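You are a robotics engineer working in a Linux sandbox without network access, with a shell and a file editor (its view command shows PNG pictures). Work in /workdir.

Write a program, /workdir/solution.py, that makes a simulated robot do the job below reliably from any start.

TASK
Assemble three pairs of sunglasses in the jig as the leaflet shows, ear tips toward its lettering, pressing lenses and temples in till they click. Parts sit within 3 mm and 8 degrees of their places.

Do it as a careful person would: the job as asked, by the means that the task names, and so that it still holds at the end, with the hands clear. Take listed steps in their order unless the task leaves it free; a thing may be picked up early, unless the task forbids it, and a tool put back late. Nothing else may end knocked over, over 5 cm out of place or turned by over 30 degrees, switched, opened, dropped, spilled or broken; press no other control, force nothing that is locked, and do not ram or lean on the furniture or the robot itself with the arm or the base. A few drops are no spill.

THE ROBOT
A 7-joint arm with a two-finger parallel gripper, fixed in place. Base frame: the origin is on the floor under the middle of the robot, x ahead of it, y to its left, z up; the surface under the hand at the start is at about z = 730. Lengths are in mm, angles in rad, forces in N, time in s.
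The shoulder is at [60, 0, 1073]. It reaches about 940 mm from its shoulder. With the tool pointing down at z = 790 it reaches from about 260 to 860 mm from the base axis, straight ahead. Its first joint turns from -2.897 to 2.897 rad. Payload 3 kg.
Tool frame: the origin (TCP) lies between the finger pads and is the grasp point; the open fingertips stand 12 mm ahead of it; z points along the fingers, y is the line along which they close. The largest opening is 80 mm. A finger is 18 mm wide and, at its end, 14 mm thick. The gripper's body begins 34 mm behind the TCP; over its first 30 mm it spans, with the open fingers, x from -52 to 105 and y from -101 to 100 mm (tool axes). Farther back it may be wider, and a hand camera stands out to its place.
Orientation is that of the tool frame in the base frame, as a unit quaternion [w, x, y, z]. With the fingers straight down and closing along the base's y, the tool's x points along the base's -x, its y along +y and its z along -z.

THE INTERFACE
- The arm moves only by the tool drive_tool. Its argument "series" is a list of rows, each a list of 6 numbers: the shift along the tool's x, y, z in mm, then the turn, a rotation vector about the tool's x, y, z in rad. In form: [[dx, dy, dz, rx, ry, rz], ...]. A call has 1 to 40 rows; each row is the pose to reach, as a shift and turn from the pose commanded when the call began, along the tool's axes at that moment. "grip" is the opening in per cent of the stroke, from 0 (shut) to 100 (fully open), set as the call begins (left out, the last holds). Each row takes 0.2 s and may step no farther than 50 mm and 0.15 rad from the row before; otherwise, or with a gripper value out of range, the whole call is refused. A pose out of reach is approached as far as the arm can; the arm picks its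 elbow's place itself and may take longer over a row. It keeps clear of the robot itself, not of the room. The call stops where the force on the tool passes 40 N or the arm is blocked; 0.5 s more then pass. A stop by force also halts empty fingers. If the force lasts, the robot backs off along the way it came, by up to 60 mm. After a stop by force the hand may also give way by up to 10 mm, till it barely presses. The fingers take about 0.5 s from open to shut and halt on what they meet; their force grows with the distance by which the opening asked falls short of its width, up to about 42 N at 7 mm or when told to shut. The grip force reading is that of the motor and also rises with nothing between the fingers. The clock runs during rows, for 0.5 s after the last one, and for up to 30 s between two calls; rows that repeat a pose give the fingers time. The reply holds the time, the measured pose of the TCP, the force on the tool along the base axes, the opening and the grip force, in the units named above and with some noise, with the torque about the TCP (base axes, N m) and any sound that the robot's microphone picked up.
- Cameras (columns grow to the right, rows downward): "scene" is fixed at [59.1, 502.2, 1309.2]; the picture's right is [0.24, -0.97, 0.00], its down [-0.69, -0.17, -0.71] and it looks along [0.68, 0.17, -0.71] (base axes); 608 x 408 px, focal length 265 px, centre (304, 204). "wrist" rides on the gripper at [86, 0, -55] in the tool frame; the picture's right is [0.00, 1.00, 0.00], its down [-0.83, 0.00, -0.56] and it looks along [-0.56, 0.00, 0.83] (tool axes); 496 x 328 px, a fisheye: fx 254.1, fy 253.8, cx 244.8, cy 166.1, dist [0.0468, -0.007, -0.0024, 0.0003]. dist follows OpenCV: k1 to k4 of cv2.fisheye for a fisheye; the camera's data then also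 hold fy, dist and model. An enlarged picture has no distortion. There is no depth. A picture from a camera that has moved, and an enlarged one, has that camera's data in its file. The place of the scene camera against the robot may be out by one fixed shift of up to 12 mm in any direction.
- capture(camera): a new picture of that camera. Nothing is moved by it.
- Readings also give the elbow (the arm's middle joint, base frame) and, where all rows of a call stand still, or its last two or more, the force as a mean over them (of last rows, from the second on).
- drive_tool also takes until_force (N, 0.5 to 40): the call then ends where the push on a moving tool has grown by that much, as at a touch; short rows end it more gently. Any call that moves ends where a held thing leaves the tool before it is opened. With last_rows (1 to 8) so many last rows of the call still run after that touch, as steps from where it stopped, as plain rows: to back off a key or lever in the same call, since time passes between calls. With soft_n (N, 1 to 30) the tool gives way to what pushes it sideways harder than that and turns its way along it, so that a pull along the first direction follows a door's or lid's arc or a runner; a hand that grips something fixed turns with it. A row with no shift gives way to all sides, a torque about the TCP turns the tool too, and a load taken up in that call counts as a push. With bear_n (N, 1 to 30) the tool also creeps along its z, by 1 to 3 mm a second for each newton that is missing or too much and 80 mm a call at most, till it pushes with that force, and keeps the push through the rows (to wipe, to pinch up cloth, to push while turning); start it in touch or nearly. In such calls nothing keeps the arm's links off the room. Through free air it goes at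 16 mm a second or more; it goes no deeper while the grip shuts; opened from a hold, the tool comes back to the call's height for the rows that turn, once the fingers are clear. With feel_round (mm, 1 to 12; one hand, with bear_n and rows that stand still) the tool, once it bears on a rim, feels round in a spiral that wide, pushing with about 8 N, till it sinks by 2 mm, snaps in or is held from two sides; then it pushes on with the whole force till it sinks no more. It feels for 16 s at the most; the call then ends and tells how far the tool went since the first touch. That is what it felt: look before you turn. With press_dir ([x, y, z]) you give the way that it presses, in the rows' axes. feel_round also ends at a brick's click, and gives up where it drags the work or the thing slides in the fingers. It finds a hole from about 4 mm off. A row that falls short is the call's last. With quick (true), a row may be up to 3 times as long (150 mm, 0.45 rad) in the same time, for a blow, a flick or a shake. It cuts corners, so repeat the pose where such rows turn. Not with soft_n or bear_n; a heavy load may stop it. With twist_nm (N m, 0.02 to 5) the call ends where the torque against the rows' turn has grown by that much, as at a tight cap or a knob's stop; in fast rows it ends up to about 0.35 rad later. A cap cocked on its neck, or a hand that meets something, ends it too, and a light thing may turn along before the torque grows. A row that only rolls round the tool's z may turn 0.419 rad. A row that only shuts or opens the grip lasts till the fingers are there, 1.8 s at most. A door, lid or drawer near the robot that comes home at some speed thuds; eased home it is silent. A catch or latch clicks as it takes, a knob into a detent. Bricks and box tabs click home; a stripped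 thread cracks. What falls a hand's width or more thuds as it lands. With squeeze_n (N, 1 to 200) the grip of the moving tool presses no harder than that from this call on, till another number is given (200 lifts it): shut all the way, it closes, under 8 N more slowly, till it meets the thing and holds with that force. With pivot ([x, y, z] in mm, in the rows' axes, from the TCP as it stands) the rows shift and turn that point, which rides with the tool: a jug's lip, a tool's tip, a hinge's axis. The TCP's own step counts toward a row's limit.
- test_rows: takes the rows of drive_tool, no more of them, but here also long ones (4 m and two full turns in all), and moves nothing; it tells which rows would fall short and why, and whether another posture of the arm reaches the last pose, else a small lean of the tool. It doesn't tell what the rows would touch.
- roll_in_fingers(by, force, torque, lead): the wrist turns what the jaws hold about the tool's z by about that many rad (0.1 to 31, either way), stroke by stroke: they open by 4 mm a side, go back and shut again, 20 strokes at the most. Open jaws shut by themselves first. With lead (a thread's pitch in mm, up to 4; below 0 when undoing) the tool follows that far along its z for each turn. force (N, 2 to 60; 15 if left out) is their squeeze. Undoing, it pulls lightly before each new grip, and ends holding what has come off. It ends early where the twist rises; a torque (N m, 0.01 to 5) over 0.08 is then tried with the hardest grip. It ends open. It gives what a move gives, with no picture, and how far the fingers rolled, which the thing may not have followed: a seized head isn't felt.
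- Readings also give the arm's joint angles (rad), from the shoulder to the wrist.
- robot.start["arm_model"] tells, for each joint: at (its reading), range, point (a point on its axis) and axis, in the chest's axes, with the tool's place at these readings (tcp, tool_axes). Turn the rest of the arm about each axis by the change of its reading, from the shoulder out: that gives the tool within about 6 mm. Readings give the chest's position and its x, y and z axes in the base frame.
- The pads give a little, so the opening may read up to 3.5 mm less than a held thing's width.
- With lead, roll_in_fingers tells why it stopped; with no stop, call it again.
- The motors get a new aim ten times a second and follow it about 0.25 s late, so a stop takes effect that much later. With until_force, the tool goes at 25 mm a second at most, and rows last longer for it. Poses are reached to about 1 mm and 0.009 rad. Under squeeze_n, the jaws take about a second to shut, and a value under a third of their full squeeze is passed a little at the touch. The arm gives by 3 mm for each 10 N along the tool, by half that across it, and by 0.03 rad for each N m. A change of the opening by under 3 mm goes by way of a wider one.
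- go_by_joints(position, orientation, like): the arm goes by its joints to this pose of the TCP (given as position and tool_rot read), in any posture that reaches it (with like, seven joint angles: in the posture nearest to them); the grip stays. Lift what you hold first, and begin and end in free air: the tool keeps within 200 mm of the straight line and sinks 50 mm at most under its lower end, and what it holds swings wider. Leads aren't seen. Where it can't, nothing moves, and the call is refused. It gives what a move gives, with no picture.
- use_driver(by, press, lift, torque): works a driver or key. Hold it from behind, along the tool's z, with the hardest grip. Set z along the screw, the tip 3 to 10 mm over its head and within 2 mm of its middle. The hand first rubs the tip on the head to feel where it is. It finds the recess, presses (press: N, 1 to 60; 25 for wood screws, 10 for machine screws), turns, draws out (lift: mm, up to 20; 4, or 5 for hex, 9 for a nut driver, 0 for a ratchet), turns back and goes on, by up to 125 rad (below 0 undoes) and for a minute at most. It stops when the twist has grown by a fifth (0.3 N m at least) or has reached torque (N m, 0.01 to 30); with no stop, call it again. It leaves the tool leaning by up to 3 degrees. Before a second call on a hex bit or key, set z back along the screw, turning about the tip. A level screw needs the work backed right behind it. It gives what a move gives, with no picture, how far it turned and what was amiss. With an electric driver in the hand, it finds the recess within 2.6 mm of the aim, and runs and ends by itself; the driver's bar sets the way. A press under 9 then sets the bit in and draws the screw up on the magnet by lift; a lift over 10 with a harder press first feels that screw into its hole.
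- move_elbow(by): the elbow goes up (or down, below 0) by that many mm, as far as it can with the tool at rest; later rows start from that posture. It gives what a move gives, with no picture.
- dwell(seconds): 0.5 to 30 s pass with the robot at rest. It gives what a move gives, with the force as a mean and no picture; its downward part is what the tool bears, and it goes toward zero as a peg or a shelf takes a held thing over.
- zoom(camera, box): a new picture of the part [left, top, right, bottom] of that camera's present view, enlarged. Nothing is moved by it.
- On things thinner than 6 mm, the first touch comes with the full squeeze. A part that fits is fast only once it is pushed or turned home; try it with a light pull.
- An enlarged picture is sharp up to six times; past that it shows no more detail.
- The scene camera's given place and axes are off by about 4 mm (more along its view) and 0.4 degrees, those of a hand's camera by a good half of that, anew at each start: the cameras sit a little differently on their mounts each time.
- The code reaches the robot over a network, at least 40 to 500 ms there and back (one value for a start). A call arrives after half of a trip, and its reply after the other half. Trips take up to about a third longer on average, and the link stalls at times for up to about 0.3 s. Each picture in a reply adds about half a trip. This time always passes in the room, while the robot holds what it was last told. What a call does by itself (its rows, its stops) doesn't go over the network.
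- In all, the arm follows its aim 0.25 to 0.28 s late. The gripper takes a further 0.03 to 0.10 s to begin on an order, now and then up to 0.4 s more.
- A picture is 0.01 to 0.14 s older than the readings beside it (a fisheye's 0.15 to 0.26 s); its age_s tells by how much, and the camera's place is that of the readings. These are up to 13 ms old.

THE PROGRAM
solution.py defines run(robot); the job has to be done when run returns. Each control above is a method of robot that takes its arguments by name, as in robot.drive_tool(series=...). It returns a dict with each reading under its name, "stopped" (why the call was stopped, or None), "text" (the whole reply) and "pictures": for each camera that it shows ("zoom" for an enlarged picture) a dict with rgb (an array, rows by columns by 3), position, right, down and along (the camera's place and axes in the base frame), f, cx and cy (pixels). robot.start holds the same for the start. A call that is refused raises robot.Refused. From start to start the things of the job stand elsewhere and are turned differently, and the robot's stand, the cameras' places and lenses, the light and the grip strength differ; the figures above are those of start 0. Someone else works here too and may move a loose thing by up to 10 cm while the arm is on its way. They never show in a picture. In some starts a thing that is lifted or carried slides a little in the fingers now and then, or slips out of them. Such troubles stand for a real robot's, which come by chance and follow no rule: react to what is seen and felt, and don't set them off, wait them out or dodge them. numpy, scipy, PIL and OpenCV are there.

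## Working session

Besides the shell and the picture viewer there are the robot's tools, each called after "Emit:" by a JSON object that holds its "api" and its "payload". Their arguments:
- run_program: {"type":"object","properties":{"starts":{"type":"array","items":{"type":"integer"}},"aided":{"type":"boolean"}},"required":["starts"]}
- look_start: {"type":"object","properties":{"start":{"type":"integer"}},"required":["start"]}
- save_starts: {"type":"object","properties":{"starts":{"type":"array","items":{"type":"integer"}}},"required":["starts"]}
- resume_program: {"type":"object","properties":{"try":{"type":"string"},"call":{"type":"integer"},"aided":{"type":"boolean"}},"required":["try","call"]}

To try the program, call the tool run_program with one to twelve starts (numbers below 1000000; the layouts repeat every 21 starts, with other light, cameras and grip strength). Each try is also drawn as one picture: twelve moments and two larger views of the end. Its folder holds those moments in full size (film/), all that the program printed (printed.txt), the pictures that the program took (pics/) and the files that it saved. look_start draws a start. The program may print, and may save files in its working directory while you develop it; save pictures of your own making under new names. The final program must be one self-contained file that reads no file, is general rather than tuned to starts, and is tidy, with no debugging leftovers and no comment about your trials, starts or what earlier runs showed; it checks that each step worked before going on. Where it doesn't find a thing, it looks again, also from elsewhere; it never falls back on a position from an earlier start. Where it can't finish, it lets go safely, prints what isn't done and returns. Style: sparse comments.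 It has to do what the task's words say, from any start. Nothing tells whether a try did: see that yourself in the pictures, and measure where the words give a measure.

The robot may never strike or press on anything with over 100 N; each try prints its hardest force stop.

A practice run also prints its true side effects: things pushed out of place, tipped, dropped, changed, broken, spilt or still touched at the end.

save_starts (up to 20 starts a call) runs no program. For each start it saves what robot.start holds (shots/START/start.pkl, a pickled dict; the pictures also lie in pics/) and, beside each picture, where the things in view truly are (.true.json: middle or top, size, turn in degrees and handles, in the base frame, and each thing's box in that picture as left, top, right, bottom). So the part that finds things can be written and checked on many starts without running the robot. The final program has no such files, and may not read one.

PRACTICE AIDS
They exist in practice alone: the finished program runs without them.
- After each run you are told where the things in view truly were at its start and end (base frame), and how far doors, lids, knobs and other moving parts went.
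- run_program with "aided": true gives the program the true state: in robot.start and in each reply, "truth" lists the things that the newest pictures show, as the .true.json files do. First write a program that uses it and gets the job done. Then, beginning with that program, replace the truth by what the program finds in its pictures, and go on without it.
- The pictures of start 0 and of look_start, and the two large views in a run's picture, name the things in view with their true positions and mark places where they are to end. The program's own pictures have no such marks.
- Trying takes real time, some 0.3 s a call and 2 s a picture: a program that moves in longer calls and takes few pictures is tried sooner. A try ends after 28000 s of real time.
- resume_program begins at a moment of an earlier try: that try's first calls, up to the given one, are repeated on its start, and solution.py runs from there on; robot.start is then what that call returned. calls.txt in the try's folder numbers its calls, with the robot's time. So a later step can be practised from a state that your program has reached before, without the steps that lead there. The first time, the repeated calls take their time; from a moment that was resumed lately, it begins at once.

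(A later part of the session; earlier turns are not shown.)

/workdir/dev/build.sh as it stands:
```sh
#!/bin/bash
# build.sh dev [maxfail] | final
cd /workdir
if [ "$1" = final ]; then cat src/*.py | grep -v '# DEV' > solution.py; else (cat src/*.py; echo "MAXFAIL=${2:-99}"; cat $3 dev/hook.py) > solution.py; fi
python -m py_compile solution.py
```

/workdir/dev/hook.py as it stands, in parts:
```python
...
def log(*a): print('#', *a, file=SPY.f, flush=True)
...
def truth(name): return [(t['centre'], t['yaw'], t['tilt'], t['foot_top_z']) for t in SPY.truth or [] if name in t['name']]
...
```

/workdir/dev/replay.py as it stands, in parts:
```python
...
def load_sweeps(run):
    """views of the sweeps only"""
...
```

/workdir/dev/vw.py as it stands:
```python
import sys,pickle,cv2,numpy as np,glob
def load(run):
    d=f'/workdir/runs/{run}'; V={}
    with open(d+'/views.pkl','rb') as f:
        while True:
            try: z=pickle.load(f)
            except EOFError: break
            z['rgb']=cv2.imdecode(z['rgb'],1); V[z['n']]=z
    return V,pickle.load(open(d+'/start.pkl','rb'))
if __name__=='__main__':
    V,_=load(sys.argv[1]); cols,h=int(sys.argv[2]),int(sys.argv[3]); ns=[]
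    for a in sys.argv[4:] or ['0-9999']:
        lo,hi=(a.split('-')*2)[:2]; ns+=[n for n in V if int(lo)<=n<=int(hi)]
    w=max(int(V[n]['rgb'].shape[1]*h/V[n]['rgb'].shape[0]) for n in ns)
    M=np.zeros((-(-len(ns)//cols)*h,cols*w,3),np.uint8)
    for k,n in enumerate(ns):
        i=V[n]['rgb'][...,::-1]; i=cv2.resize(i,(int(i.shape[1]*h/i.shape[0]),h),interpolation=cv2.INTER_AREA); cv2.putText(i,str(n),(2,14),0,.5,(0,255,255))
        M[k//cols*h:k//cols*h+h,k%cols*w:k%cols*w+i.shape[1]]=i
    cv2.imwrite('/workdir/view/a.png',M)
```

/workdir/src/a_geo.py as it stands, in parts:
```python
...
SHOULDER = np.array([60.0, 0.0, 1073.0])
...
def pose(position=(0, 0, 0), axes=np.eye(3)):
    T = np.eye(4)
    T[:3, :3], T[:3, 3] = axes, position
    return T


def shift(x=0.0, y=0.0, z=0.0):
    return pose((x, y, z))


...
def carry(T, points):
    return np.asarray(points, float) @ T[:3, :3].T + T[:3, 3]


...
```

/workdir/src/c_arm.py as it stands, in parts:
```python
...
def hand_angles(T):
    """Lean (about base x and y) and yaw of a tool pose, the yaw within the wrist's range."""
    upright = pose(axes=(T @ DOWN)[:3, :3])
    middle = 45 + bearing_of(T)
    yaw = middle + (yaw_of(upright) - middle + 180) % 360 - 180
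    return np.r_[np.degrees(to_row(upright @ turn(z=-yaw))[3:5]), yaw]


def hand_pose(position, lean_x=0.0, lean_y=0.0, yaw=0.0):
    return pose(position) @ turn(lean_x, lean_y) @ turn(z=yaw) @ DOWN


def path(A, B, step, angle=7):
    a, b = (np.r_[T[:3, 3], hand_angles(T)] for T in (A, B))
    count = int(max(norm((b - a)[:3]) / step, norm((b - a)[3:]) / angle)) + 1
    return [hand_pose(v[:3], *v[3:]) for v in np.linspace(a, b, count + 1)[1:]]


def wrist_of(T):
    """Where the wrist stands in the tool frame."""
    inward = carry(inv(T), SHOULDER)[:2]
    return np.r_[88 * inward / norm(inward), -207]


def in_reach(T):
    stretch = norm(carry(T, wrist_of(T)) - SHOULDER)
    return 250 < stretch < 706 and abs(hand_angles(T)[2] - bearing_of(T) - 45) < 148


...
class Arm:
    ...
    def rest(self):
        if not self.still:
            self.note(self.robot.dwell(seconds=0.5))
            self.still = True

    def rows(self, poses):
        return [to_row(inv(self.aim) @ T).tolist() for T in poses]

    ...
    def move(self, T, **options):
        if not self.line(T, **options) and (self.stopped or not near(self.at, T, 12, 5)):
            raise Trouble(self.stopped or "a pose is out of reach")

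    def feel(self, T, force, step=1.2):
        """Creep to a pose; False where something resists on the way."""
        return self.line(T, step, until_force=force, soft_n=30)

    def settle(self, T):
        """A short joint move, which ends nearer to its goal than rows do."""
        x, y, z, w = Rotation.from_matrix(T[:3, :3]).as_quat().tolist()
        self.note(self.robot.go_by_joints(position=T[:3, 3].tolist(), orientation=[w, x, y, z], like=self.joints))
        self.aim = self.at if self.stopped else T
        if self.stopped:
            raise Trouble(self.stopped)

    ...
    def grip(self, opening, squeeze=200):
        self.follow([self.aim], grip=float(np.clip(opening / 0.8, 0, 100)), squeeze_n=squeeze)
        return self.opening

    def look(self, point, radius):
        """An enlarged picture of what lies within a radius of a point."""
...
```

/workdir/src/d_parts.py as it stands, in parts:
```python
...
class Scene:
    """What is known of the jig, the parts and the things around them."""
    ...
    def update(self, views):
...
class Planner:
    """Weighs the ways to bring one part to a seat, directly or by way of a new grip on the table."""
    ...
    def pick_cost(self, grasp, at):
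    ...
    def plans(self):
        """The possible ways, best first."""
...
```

```bash
cd /workdir; for s in 3 2; do echo == $s; grep "^#" runs/017_start$s/trace.txt | grep -v confirm | tr -d '[](),' | cut -c3-150 | grep -v "^search.*\(lens\|temple\)" | head -48; done
```

```text
== 3
mount -0.1549 0.8328 3.0751 -0.0001 -0.0017 -0.0027 jig 653.8 175.62 741.99 -90.0 0.0 -0.0
search blue frame front 0.48 False
search blue frame front 0.82 758.2 442.02 739.32 56.43 0.64 -25.25
search red frame front 0.48 False
search red frame front 0.92 665.25 -33.82 742.0 107.33 0.0 0.0
search black frame front 0.48 False
search black frame front 0.94 662.4 137.61 742.0 -69.56 0.0 0.0
plan black frame front 0 1.6 -68.7 9.0 17.8 -0.0 0.0 180.0   0.   0. 110. 423.8 295.61 730.0 -90.0 0.0 -0.0 False
locate 0.89 -0.42 -0.11 -0.02 0.06 -0.15 0.02
in hand 0.86 0 0 0.22 0.22 -0.28 0.1 0.26 -0.08
locate 0.83 0.13 -0.08 -0.02 -0.14 -0.1 0.06
plan red frame front 0 1.02 0.0 0.0 13.1 90.0 0.0 -180.0  0.  0. 17. 660.0 175.62 741.99 -90.0 0.0 -0.0 True
locate 0.95 0.02 0.14 -0.04 -0.04 0.05 0.3
in hand 0.93 0 0 -0.11 0.13 -0.6 0.13 -0.09 -0.24
in hand 0.89 0 0 -0.93 -0.12 0.42 0.02 0.05 -0.07
pins 0.59 -0.03 0.0 0.0 0.0 0.0 0.0
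down 0.27 -0.24 0.78 0.29 0.04 -0.14
laid 0.85 0.2 -0.06 -0.31 0.17 0.03 0.38
frame 0.83 0.19 0.08 -0.0 0.07 0.0 0.0
plan blue frame front 0 2.45 -68.7 4.79 19.06 -90.0 20.0 180.0  -3.  -4. 146. 423.79 415.61 730.0 0.0 0.0 0.0 False
locate 0.02 -1.01 -0.54 -0.0 -0.02 -0.01 -0.01
TROUBLE blue frame front it is not where it was
search blue frame front 0.48 False
search blue frame front 0.79 756.99 533.86 730.0 47.62 0.0 0.0
plan black frame front 0 0.06 0.0 0.0 13.1 -90.0 0.0 180.0  0.  0. -0. 660.0 355.62 742.0 -90.0 0.0 -0.0 True
locate 0.88 0.18 -0.05 -0.04 0.05 0.03 -0.4
in hand 0.9 0 0 -0.55 0.02 -0.64 -0.15 -0.05 0.48
in hand 0.86 0 0 0.04 0.2 0.13 0.02 0.02 -0.09
pins 0.39 0.51 -0.0 0.0 0.0 -0.0 0.0
down -0.33 -0.12 0.55 -0.13 -0.0 -0.01
laid 0.88 -0.44 0.1 -0.34 -0.19 -0.01 -0.46
frame 0.85 -0.5 -0.11 -0.0 -0.06 0.0 -0.0
TROUBLE blue frame front no way to grasp it
search blue frame front 0.48 False
search blue frame front 0.79 757.25 534.03 730.0 47.68 0.0 0.0
TROUBLE blue frame front no way to grasp it
search blue frame front 0.48 False
search blue frame front 0.78 756.55 533.84 730.0 47.56 0.0 0.0
TROUBLE blue frame front no way to grasp it
TROUBLE blue frame front no way to grasp it
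search blue frame front 0.48 False
search blue frame front 0.79 756.69 533.82 730.0 47.54 0.0 0.0
TROUBLE blue frame front no way to grasp it
search blue frame front 0.48 False
search blue frame front 0.78 756.56 533.67 730.0 47.58 0.0 0.0
TROUBLE blue frame front no way to grasp it
cpu 180.720698012 wall 1000.4092054367065
== 2
mount -1.6994 0.1291 -4.2164 -0.0003 0.0036 -0.0052 jig 653.67 275.49 741.99 -89.97 0.0 -0.0
search blue frame front 0.48 False
search blue frame front 0.81 675.27 473.38 742.0 -26.1 0.0 0.0
search red frame front 0.48 False
search red frame front 0.82 731.13 66.87 744.12 104.05 5.86 -20.02
search black frame front 0.48 False
search black frame front 0.81 715.69 279.01 742.0 138.37 0.0 0.0
plan blue frame front 0 0.16 0.0 0.0 13.1 -90.0 0.0 180.0  0.  0. 64. 659.95 95.5 741.99 -89.97 0.0 -0.0 True
locate 0.82 -0.11 0.56 0.03 0.27 -0.3 0.22
in hand 0.95 0 0 0.31 0.4 0.99 -0.13 -0.37 -0.1
in hand 0.91 0 0 -0.34 -0.06 0.04 0.02 0.02 0.25
pins 0.52 0.29 0.0 0.0 0.0 -0.0 0.0
down 0.35 0.25 1.07 0.17 -0.01 -0.06
laid 0.96 0.53 0.06 -0.43 0.18 -0.04 -0.76
frame 0.92 0.51 -0.24 -0.0 0.06 -0.0 -0.0
plan black frame front 0 0.18 0.0 0.0 13.1 90.0 0.0 -180.0  0.  0. 48. 659.79 455.5 741.99 -89.97 0.0 -0.0 True
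locate 0.68 0.09 -0.81 0.04 0.45 0.18 -0.53
in hand 0.87 0 0 -0.26 -0.55 1.49 -0.09 0.39 -0.06
in hand 0.89 0 0 -0.38 0.6 0.0 -0.08 0.26 -0.23
pins 0.53 0.14 0.0 0.0 0.0 0.0 0.0
down 0.29 0.15 1.14 -0.27 0.18 -0.17
laid 0.86 0.57 0.26 -0.04 -0.18 0.02 0.47
frame 0.79 0.53 0.26 -0.0 -0.06 -0.0 0.0
plan red frame front 0 0.28 0.0 0.0 13.1 90.0 0.0 -180.0  -1. -21.  15. 659.87 275.5 741.99 -89.97 0.0 -0.0 True
locate 0.25 -1.61 0.45 0.0 -0.24 -0.15 -0.09
TROUBLE red frame front it is not where it was
search red frame front 0.48 False
search red frame front 0.78 720.08 62.74 741.38 89.81 0.29 -23.49
plan red frame front 0 0.46 0.0 0.0 13.1 -90.0 0.0 180.0  -0. -23. 180. 659.87 275.5 741.99 -89.97 0.0 -0.0 True
locate 0.81 0.0 0.39 -0.03 0.05 -0.28 -0.68
in hand 0.88 0 0 0.14 0.08 -0.61 -0.16 -0.42 0.13
in hand 0.93 0 0 -0.19 0.29 0.03 0.03 0.16 0.07
pins 0.42 0.52 0.0 0.0 0.0 -0.0 0.0
down -0.28 0.4 0.92 -0.01 -0.01 0.26
laid 0.95 -0.3 0.01 -0.27 -0.04 -0.01 -0.54
frame 0.94 -0.33 -0.17 -0.0 -0.0 -0.0 -0.0
plan green lens 0 0.04 0.0 0.0 13.2 180.0 0.0 180.0  0. -0. 93. 660.07 489.33 743.99 89.97 -0.0 0.0 True
locate 1.0 -0.05 -0.16 -0.0 -0.12 0.09 0.15
in hand 1.0 0 0 -0.14 0.1 0.06 -0.03 -0.04 -0.13
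in hand 0.97 0 0 0.42 0.04 -0.01 0.12 0.09 -0.01
frame 0.85 -0.19 0.23 -0.0 -0.04 -0.0 -0.0
down 0.17 0.07 1.67 -0.09 0.04 -0.23
laid 0.86 0.28 0.05 0.83 -0.01 -1.1 -0.23
pressed 0.22 0.12 -0.51 0.0 -0.08 -0.08 1
plan green lens 0 0.07 0.0 0.0 13.2 180.0 0.0 180.0  0.  0. 93. 660.23 420.52 743.99 89.92 -0.0 0.0 True
locate 1.0 -0.24 -0.06 0.01 -0.2 0.0 -0.14
in hand 0.99 0 0 0.47 -0.5 0.4 -0.01 0.01 -0.83
in hand 0.99 0 0 -0.58 -0.01 -0.3 0.07 0.06 0.13
```

View /workdir/runs/017_start3/film.png

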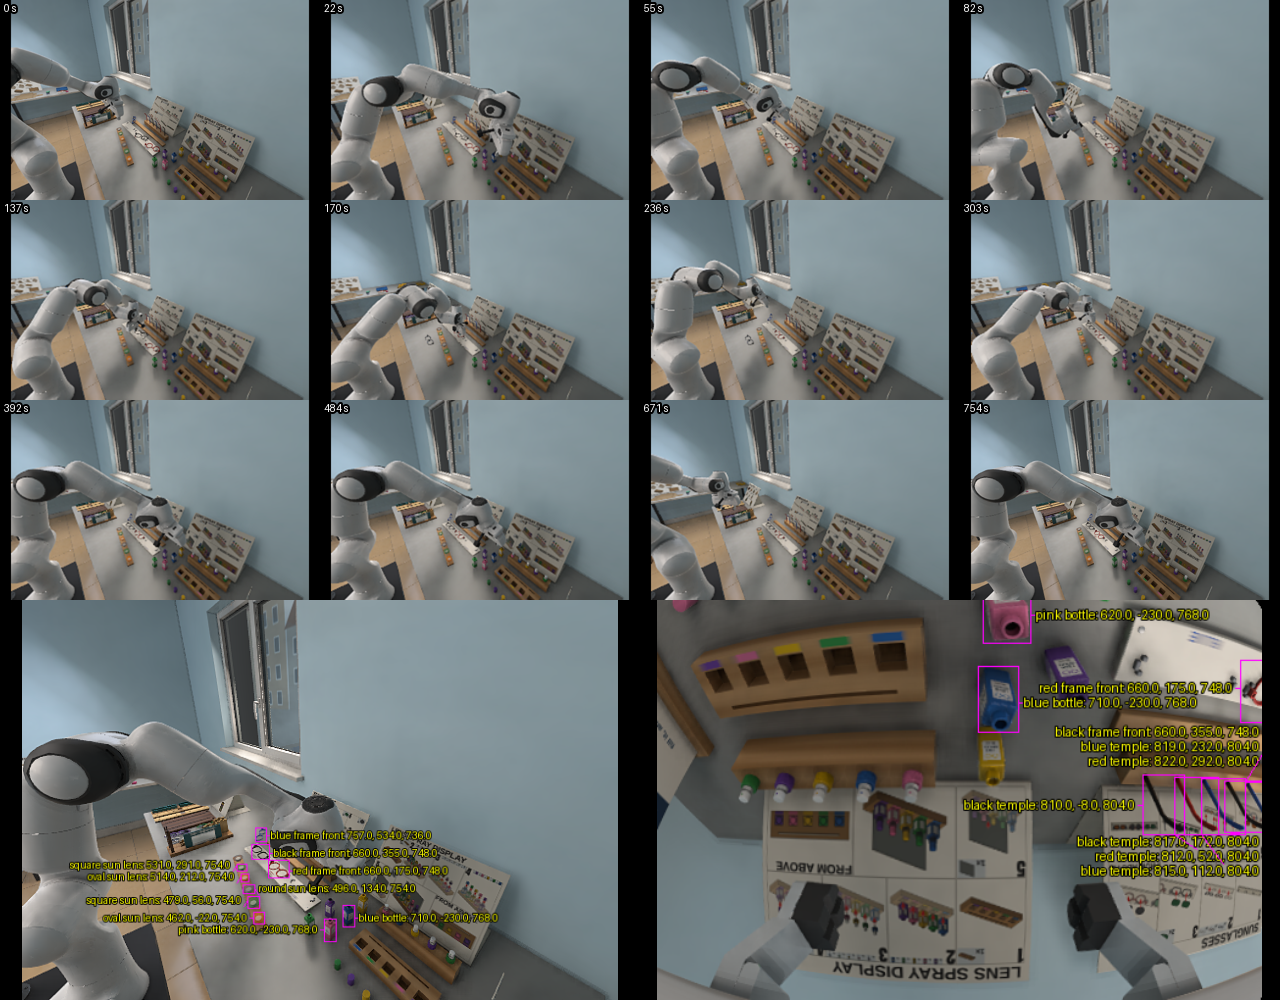

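```bash
cd /workdir && export OMP_NUM_THREADS=1 OPENBLAS_NUM_THREADS=1 && grep -c test_r runs/017_start3/calls.txt; grep -n "test_r" runs/017_start3/calls.txt | head -5 | cut -c1-200; cat > dev/t11.py <<'E'
exec(open('/workdir/dev/replay.py').read())
import sys
def scene_at(run,k):
    global log
    S,view,raw,jig=load_sweeps(run); sc=Scene(); sc.jig=jig; sc.area=(sc.area[0],(jig[1,3]-460,jig[1,3]+520))
    l=log; log=lambda *a:None
    sc.update([view(n) for n in S[k]]); log=l
    return sc
if __name__=='__main__':
    sc=scene_at('017_start3',1)
    pickle.dump((sc.jig,sc.clutter,[p.pose for p in sc.parts]),open('dev/sc3.pkl','wb'))
    p=sc.frames['blue']; pl=Planner(sc,p)
    for g in pl.grasps:
        T=p.pose@g.pose
        c=pl.pick_cost(g,p.pose)
        if in_reach(T): print(np.round(g.pose[:3,3]),np.round(hand_angles(T)),round(norm(carry(T, wrist_of(T)) - SHOULDER)),round(c,2))
    print([(round(q.cost,1),np.round(hand_angles(q.goal@q.grasp.pose))) for q in pl.plans()[:12]])
E
python dev/t11.py
```

```text
76
88:88 122.0 s test_rows
109:109 147.7 s test_rows
133:133 179.5 s test_rows
209:209 270.3 s test_rows
234:234 302.9 s test_rows
[-71.   9.  18.] [  7.  -7. 228.] 698 0.32
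[-71.   9.  20.] [  7.  -7. 228.] 698 0.57
[-73.   9.  17.] [ 15. -13. 228.] 672 0.46
[-73.   9.  19.] [ 15. -13. 228.] 671 0.71
[-75.   9.  16.] [ 22. -20. 228.] 653 0.63
[-75.   9.  18.] [ 22. -20. 228.] 652 0.88
[(np.float64(1.9), array([ -7.,  -7., 135.])), (np.float64(1.9), array([ -0., -10., 180.])), (np.float64(2.0), array([  7.,  -7., 225.])), (np.float64(2.0), array([ -0., -10., 180.])), (np.float64(2.0), array([-7.,  7., 45.])), (np.float64(2.1), array([ 0., 10.,  0.])), (np.float64(2.1), array([ 0., 10.,  0.])), (np.float64(2.1), array([ 0., 10.,  0.])), (np.float64(2.1), array([-14., -14., 135.])), (np.float64(2.1), array([ -0., -20., 180.])), (np.float64(2.1), array([ 14., -14., 225.])), (np.float64(2.1), array([ -0., -20., 180.]))]
```

```bash
cd /workdir; grep -n "plan black temple" -A60 runs/017_start11/trace.txt | head -64 | tr -d '[](),' | cut -c1-170; for r in runs/01[3-7]*; do echo $r $(grep -n "^# plan\|left the tool\|slipped" $r/trace.txt | awk '/plan/{n++; nm=$3" "$4} /TROUBLE/{printf "%d:%s; ", n, nm}'); done
```

```text
457:# plan black temple 0 0.11 0.0 -9.0 120.0 -90.0 15.0 -180.0   0. -16.   0. 669.46 423.24 747.99 -90.02 -0.0 -0.0 True
458-372 drive 0.0 -0.0 0.0 1 {'grip': 22.5 'squeeze_n': 200} -> 660.4 -40.0 790.0 F 0.7 0.5 0.8 w 17.9 0.0 t 468.1 
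459-373 drive 0.0 -0.0 -107.5 3  -> 661.2 -42.8 898.9 F 0.1 0.0 -0.5 w 17.9 0.1 t 469.4 
460-374 drive -249.7 -159.0 0.0 14  -> 815.3 211.4 897.9 F -0.1 -0.3 0.3 w 17.9 0.1 t 472.9 
461-375 dwell 0 {'seconds': 0.5} -> 815.2 211.9 897.9 F 0.1 0.9 -0.5 w 17.9 0.1 t 474.1 
462-376 zoom
463-# locate 0.97 -0.16 -0.02 -0.01 0.01 0.0 0.06
464-377 go_by 818.7 211.4 889.1  -> 818.3 211.7 889.3 F 0.0 0.3 0.4 w 17.9 0.0 t 475.3 
465-378 drive 0.0 0.0 36.0 10 {'until_force': 4 'soft_n': 30} -> 829.2 211.1 854.6 F 0.0 -1.0 0.0 w 17.9 0.0 t 477.9 
466-379 drive 0.0 0.0 0.0 1 {'grip': 0.0 'squeeze_n': 200} -> 829.1 211.1 854.8 F -0.7 -0.6 -0.7 w 3.8 39.3 t 479.0 
467-380 drive -13.7 0.0 -46.0 7 {'soft_n': 3} -> 828.8 211.3 902.7 F -0.2 0.1 -0.1 w 3.8 38.6 t 481.1 
468-381 drive -10.2 0.0 -34.5 2  -> 828.3 211.9 938.0 F 0.4 1.0 -0.6 w 3.8 39.0 t 482.2 
469-382 drive 98.1 0.7 -29.1 4  -> 726.2 212.7 938.0 F -0.5 -0.3 -0.6 w 3.8 38.9 t 483.7 
470-383 drive 10.2 -0.0 34.5 2  -> 726.7 212.1 901.9 F 0.4 0.6 -0.3 w 3.8 39.1 t 484.7 
471-384 dwell 0 {'seconds': 0.5} -> 726.7 212.2 902.2 F -0.6 0.3 -0.1 w 3.8 39.1 t 485.9 
472-385 zoom
473-386 zoom
474-# in hand 1.0 0 0 -0.01 0.8 0.54 0.32 0.25 0.68
475-387 drive -4.9 212.0 1.6 8  -> 729.9 423.2 903.3 F 0.2 -0.6 0.5 w 3.8 38.9 t 488.8 
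476-388 drive 0.4 0.0 1.7 1  -> 729.9 423.0 902.3 F -0.1 -0.3 1.2 w 3.8 39.0 t 489.7 
477-389 drive 66.9 -0.2 -17.1 3  -> 659.6 422.2 901.7 F 0.7 0.3 0.9 w 3.8 39.2 t 490.9 
478-390 dwell 0 {'seconds': 0.5} -> 659.8 421.8 901.9 F -0.3 0.5 -0.2 w 3.8 38.9 t 492.1 
479-391 zoom
480-392 zoom
481-# in hand 1.0 0 0 0.17 -0.08 -0.17 -0.03 0.0 -0.12
482-393 go_by 661.1 423.6 881.9  -> 661.1 424.0 882.4 F 0.4 0.4 0.5 w 3.8 38.9 t 493.6 
483-394 dwell 0 {'seconds': 0.5} -> 661.1 423.9 881.7 F -0.1 0.2 -0.1 w 3.8 39.2 t 494.8 
484-395 zoom
485-396 zoom
486-# in hand 1.0 0 0 -0.08 -0.01 0.09 -0.17 0.08 -0.03
487-# frame 0.83 -0.5 -0.51 -0.0 -0.01 0.0 0.0
488-397 go_by 660.5 424.2 876.8  -> 660.7 424.7 877.0 F 0.2 0.7 -0.8 w 3.8 38.8 t 496.4 
489-398 dwell 0 {'seconds': 0.5} -> 660.6 424.7 877.0 F 0.4 -0.4 0.1 w 3.8 38.9 t 497.6 
490-399 go_by 660.5 423.9 877.2  -> 660.9 423.8 876.8 F 1.2 0.9 0.3 w 3.8 39.6 t 498.4 
491-400 dwell 0 {'seconds': 0.5} -> 660.8 423.8 876.8 F 0.8 0.1 -0.1 w 3.8 39.0 t 499.6 
492-401 go_by 660.4 424.3 877.5  -> 660.7 424.9 877.8 F -0.7 0.4 0.1 w 3.8 39.1 t 500.5 
493-402 dwell 0 {'seconds': 0.5} -> 660.8 424.8 877.8 F -0.8 0.6 0.8 w 3.8 38.8 t 501.6 
494-403 go_by 660.3 423.9 877.9  -> 660.5 423.9 878.3 F 0.2 0.0 0.6 w 3.8 38.6 t 502.5 
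495-404 dwell 0 {'seconds': 0.5} -> 660.0 424.0 877.8 F -0.4 -0.3 -0.3 w 3.8 38.9 t 503.7 
496-405 go_by 660.7 424.2 878.2  -> 660.0 424.0 877.8 F -0.6 0.8 1.1 w 3.8 39.3 t 504.6 
497-406 dwell 0 {'seconds': 0.5} -> 660.0 424.0 877.8 F 0.9 -0.1 -0.1 w 3.8 38.9 t 505.7 
498-407 go_by 660.5 424.2 876.8  -> 660.3 423.8 876.5 F 0.0 -1.1 0.0 w 3.8 38.7 t 506.6 
499-408 drive 2.5 0.0 9.7 12 {'until_force': 4 'soft_n': 30} -> 660.6 424.1 867.4 F -0.6 -0.1 1.9 w 3.8 39.1 t 509.7 'heard: snap'
500-# down 0.13 0.29 -0.43 0.03 -0.03 0.09
501-# pressed 0.11 0.0 0.41 0.0 0.0 -0.0 1
502-409 drive 0.0 0.0 0.0 1 {'grip': 16.0 'squeeze_n': 200} -> 660.5 423.9 866.7 F -1.3 0.3 0.1 w 12.4 0.0 t 510.8 
503-410 drive 0.0 0.0 -45.0 4 {'soft_n': 30} -> 649.0 424.1 909.9 F -0.6 -0.4 -0.1 w 12.4 0.1 t 512.2 
504:# plan black temple 0 0.12 0.0 -9.0 120.0 -90.0 15.0 -180.0   0. -16.   1. 668.89 286.34 748.0 -90.03 -0.0 -0.0 True
505-412 drive 0.0 0.0 0.0 1 {'grip': 22.5 'squeeze_n': 200} -> 649.0 424.5 910.3 F 0.7 0.7 0.2 w 18.5 0.0 t 513.6 
506-413 drive -162.2 -393.3 43.4 10  -> 819.6 31.6 910.8 F 0.2 1.1 -0.1 w 18.5 0.1 t 516.4 
507-414 drive 3.5 0.0 12.0 1  -> 819.2 30.5 898.0 F 0.7 0.6 0.6 w 18.5 0.0 t 517.2 
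508-415 dwell 0 {'seconds': 0.5} -> 819.0 30.5 898.1 F 0.4 0.6 -0.5 w 18.5 0.1 t 518.4 
509-416 zoom
510-# locate 0.94 0.0 -0.01 -0.01 -0.02 -0.05 0.03
511-417 go_by 819.9 31.3 889.2  -> 820.2 31.0 889.7 F -0.8 -1.0 0.5 w 18.5 0.0 t 519.6 
512-418 drive 0.0 -0.0 36.0 10 {'until_force': 4 'soft_n': 30} -> 829.9 30.9 854.8 F 0.1 0.1 0.3 w 18.5 0.1 t 522.3 
513-419 drive 0.0 0.0 0.0 1 {'grip': 0.0 'squeeze_n': 200} -> 830.1 31.2 854.8 F -0.4 -0.2 0.4 w 3.4 39.0 t 523.4 
514-420 drive -13.6 -0.0 -46.0 7 {'soft_n': 3} -> 829.8 31.3 902.8 F 0.2 -0.2 -0.1 w 3.4 38.6 t 525.4 
515-421 drive -10.2 -0.0 -34.5 2  -> 830.8 30.2 939.0 F 0.3 -0.3 -0.1 w 3.4 39.4 t 526.5 
516-422 drive 99.4 1.2 -29.4 4  -> 726.2 29.3 939.8 F 0.6 0.3 0.4 w 3.4 38.9 t 528.0 
517-423 drive 10.2 0.0 34.5 2  -> 727.4 30.0 902.9 F -0.5 -0.6 0.9 w 3.4 39.3 t 529.1 
518-424 dwell 0 {'seconds': 0.5} -> 727.4 29.8 903.7 F -0.2 -0.1 -0.4 w 3.4 38.9 t 530.2 
519-425 zoom
520-426 zoom
runs/013_start0 4:blue frame; 5:blue frame;
runs/013_start7 7:grey lens;
runs/014_start11
runs/014_start14
runs/014_start16
runs/014_start17 2:blue frame; 10:grey lens;
runs/014_start19
runs/014_start2
runs/014_start3 2:red frame;
runs/014_start5
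runs/014_start8
runs/014_start9
runs/015_start0
runs/016_start0
runs/017_start11
runs/017_start17 7:green lens; 9:grey lens;
runs/017_start2
runs/017_start3
```

```bash
cd /workdir && python dev/vw.py 017_start11 2 600 395-396
```

```text
(no output)
```

View /workdir/view/a.png

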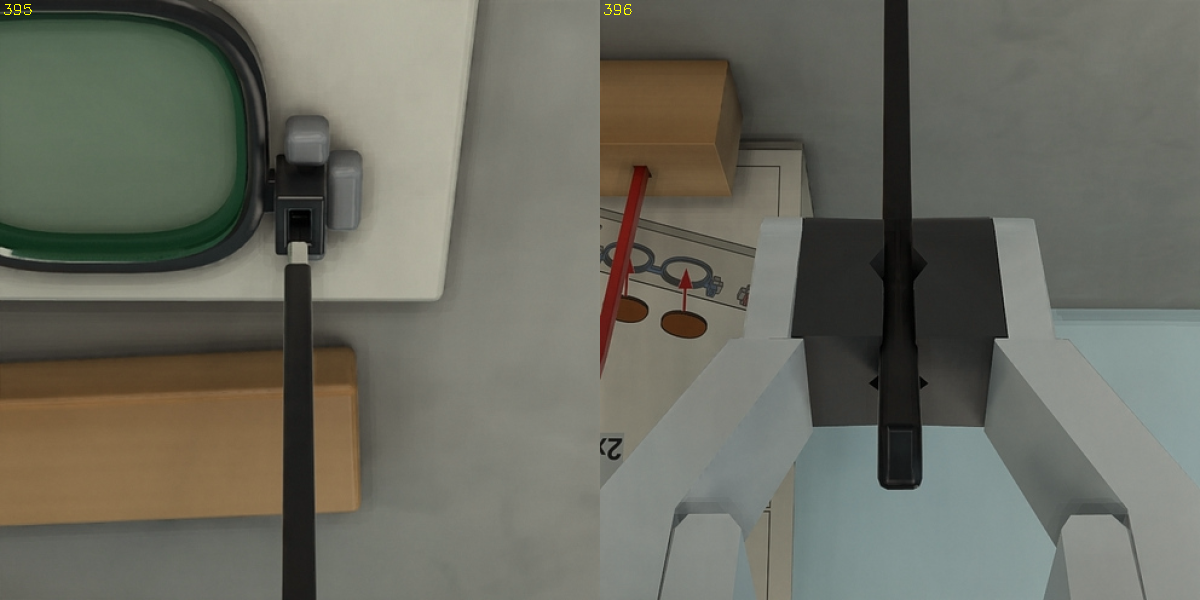

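```bash
cd /workdir && cat > dev/exp6.py <<'E'
def run(robot):
    robot.start=robot.capture(camera='wrist')|{k:v for k,v in robot.dwell(seconds=0.5).items() if k!='pictures'}
    a=Arm(robot); a.settle(a.at); T=a.aim
    a.feel(shift(z=-5.5)@T,4,0.9); log(a.clicks)
    a.grip(13); a.rest(); a.look(carry(a.at,(30,0,110)),42); log(a.clicks, truth('black temple'))
    a.robot.dwell(seconds=5); a.look(carry(a.at,(30,0,110)),42); log(a.clicks, truth('black temple'))
    a.grip(0); a.look(carry(a.at,(30,0,110)),42); log(a.clicks, truth('black temple'))
    a.move(shift(z=20)@a.aim,step=4,soft_n=3); a.look(carry(a.at,(30,0,110)),42); log(a.clicks, truth('black'))
    for p,lx,ly,yaw in (((703,487,748),7,-7,228),((703,487,748),15,-13,228),((703,487,748),15,-13,48),((703,487,748),15,-13,138),((703,487,748),15,-13,200),((703,487,748),15,-13,-42),((760,560,748),28,-34,48),((760,560,748),0,-40,0),((400,0,748),0,0,190),((400,0,748),0,0,-100),((780,0,748),0,0,190),((780,0,748),0,0,-100)):
        poses=path(a.aim,hand_pose(p,lx,ly,yaw),100,20)
        log(p,lx,ly,yaw,len(poses),in_reach(poses[-1]),robot.test_rows(series=a.rows(poses))['text'][:400])
E
dev/build.sh dev 6 dev/exp6.py
```

```text
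(no output)
```

Emit:
{"api": "resume_program", "payload": {"try": "017_start11", "call": 407, "aided": true}}

```text
start 11: the program ran to its end; ended at 527 s after 27 calls; force stops 0; side effects: black temple0 is still touched; picture: runs/018_start11/film.png
truly, at the start (base frame, mm): black frame front middle [644.0, 376.0, 748.0], turned 109.0 degrees; red frame front middle [760.0, -74.0, 749.0], turned 103.0 degrees; blue frame front middle [752.0, 306.0, 750.0], turned 93.0 degrees; square sun lens middle [529.0, 313.0, 754.0], turned -87.0 degrees; square sun lens middle [540.0, 74.0, 754.0], turned -87.0 degrees; round sun lens middle [525.0, 393.0, 754.0], turned -87.0 degrees; round sun lens middle [537.0, 153.0, 754.0], turned -87.0 degrees; oval sun lens middle [533.0, 233.0, 754.0], turned -87.0 degrees; oval sun lens middle [544.0, -6.0, 754.0], turned -87.0 degrees; black temple middle [828.0, 212.0, 804.0], turned -90.0 degrees; black temple middle [830.0, 32.0, 804.0], turned -90.0 degrees; red temple middle [827.0, 332.0, 804.0], turned -90.0 degrees; red temple middle [829.0, 92.0, 804.0], turned -90.0 degrees; blue temple middle [828.0, 272.0, 804.0], turned -90.0 degrees; blue temple middle [829.0, 152.0, 804.0], turned -90.0 degrees; green bottle middle [580.0, -170.0, 768.0], turned -95.0 degrees
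truly, at the end (base frame, mm): black frame front middle [660.0, 355.0, 748.0], turned -90.0 degrees; red frame front middle [660.0, 175.0, 748.0], turned -90.0 degrees; blue frame front middle [660.0, -5.0, 748.0], turned -90.0 degrees; square sun lens middle [660.0, 390.0, 746.0], turned -90.0 degrees; square sun lens middle [660.0, 321.0, 746.0], turned -90.0 degrees; round sun lens middle [660.0, 209.0, 746.0], turned -87.0 degrees; round sun lens middle [660.0, 140.0, 746.0], turned -87.0 degrees; oval sun lens middle [660.0, 29.0, 746.0], turned -90.0 degrees; oval sun lens middle [660.0, -40.0, 746.0], turned -90.0 degrees; black temple middle [655.0, 424.0, 837.0], turned -90.0 degrees; black temple middle [830.0, 32.0, 804.0], turned -90.0 degrees; red temple middle [827.0, 332.0, 804.0], turned -90.0 degrees; red temple middle [829.0, 92.0, 804.0], turned -90.0 degrees; blue temple middle [828.0, 272.0, 804.0], turned -90.0 degrees; blue temple middle [829.0, 152.0, 804.0], turned -90.0 degrees; beech batten middle [746.0, 187.0, 737.0], turned -86.0 degrees
```

```bash
cd /workdir && grep "^#\|heard" runs/018*/trace.txt | cut -c1-520
```

```text
# 0
# 0 [([655.0, 424.0, 817.0], -90.0, 3, [748.0, 886.0]), ([830.0, 32.0, 804.0], -90.0, 2, [735.0, 873.0])]
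# 0 [([655.0, 424.0, 817.0], -90.0, 3, [748.0, 886.0]), ([830.0, 32.0, 804.0], -90.0, 2, [735.0, 873.0])]
# 0 [([655.0, 424.0, 817.0], -90.0, 3, [748.0, 886.0]), ([830.0, 32.0, 804.0], -90.0, 2, [735.0, 873.0])]
# 0 [([660.0, 355.0, 748.0], -90.0, 0, [742.0, 755.0]), ([655.0, 424.0, 837.0], -90.0, 3, [768.0, 906.0]), ([830.0, 32.0, 804.0], -90.0, 2, [735.0, 873.0])]
# (703, 487, 748) 7 -7 228 12 True would fall short: row 10, 11, 12 (row 10: joint 7 at its end (1 is at the shoulder); short by 3.0 mm and 1.169 rad; another posture of the arm reaches the last pose)
# (703, 487, 748) 15 -13 228 12 True would fall short: row 10, 11, 12 (row 10: joint 7 at its end (1 is at the shoulder); short by 3.0 mm and 1.047 rad; another posture of the arm reaches the last pose)
# (703, 487, 748) 15 -13 48 3 True every row is in reach
# (703, 487, 748) 15 -13 138 7 True every row is in reach
# (703, 487, 748) 15 -13 200 11 True would fall short: row 11 (row 11: joint 7 at its end (1 is at the shoulder); short by 3.0 mm and 0.89 rad; another posture of the arm reaches the last pose)
# (703, 487, 748) 15 -13 -42 3 True every row is in reach
# (760, 560, 748) 28 -34 48 3 False would fall short: row 3 (row 3: the arm is stretched; short by 12.0 mm and 0.052 rad; no clear posture reaches the last pose from here)
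# (760, 560, 748) 0 -40 0 3 False would fall short: row 3 (row 3: the arm is stretched; short by 33.0 mm and 0.07 rad; no clear posture reaches the last pose from here)
# (400, 0, 748) 0 0 190 10 True every row is in reach
# (400, 0, 748) 0 0 -100 6 True every row is in reach
# (780, 0, 748) 0 0 190 10 True would fall short: row 10 (row 10: joint 7 at its end (1 is at the shoulder); short by 3.0 mm and 0.384 rad; another posture of the arm reaches the last pose)
# (780, 0, 748) 0 0 -100 6 True every row is in reach
# cpu 0.19260119399999998 wall 33.033902645111084
```

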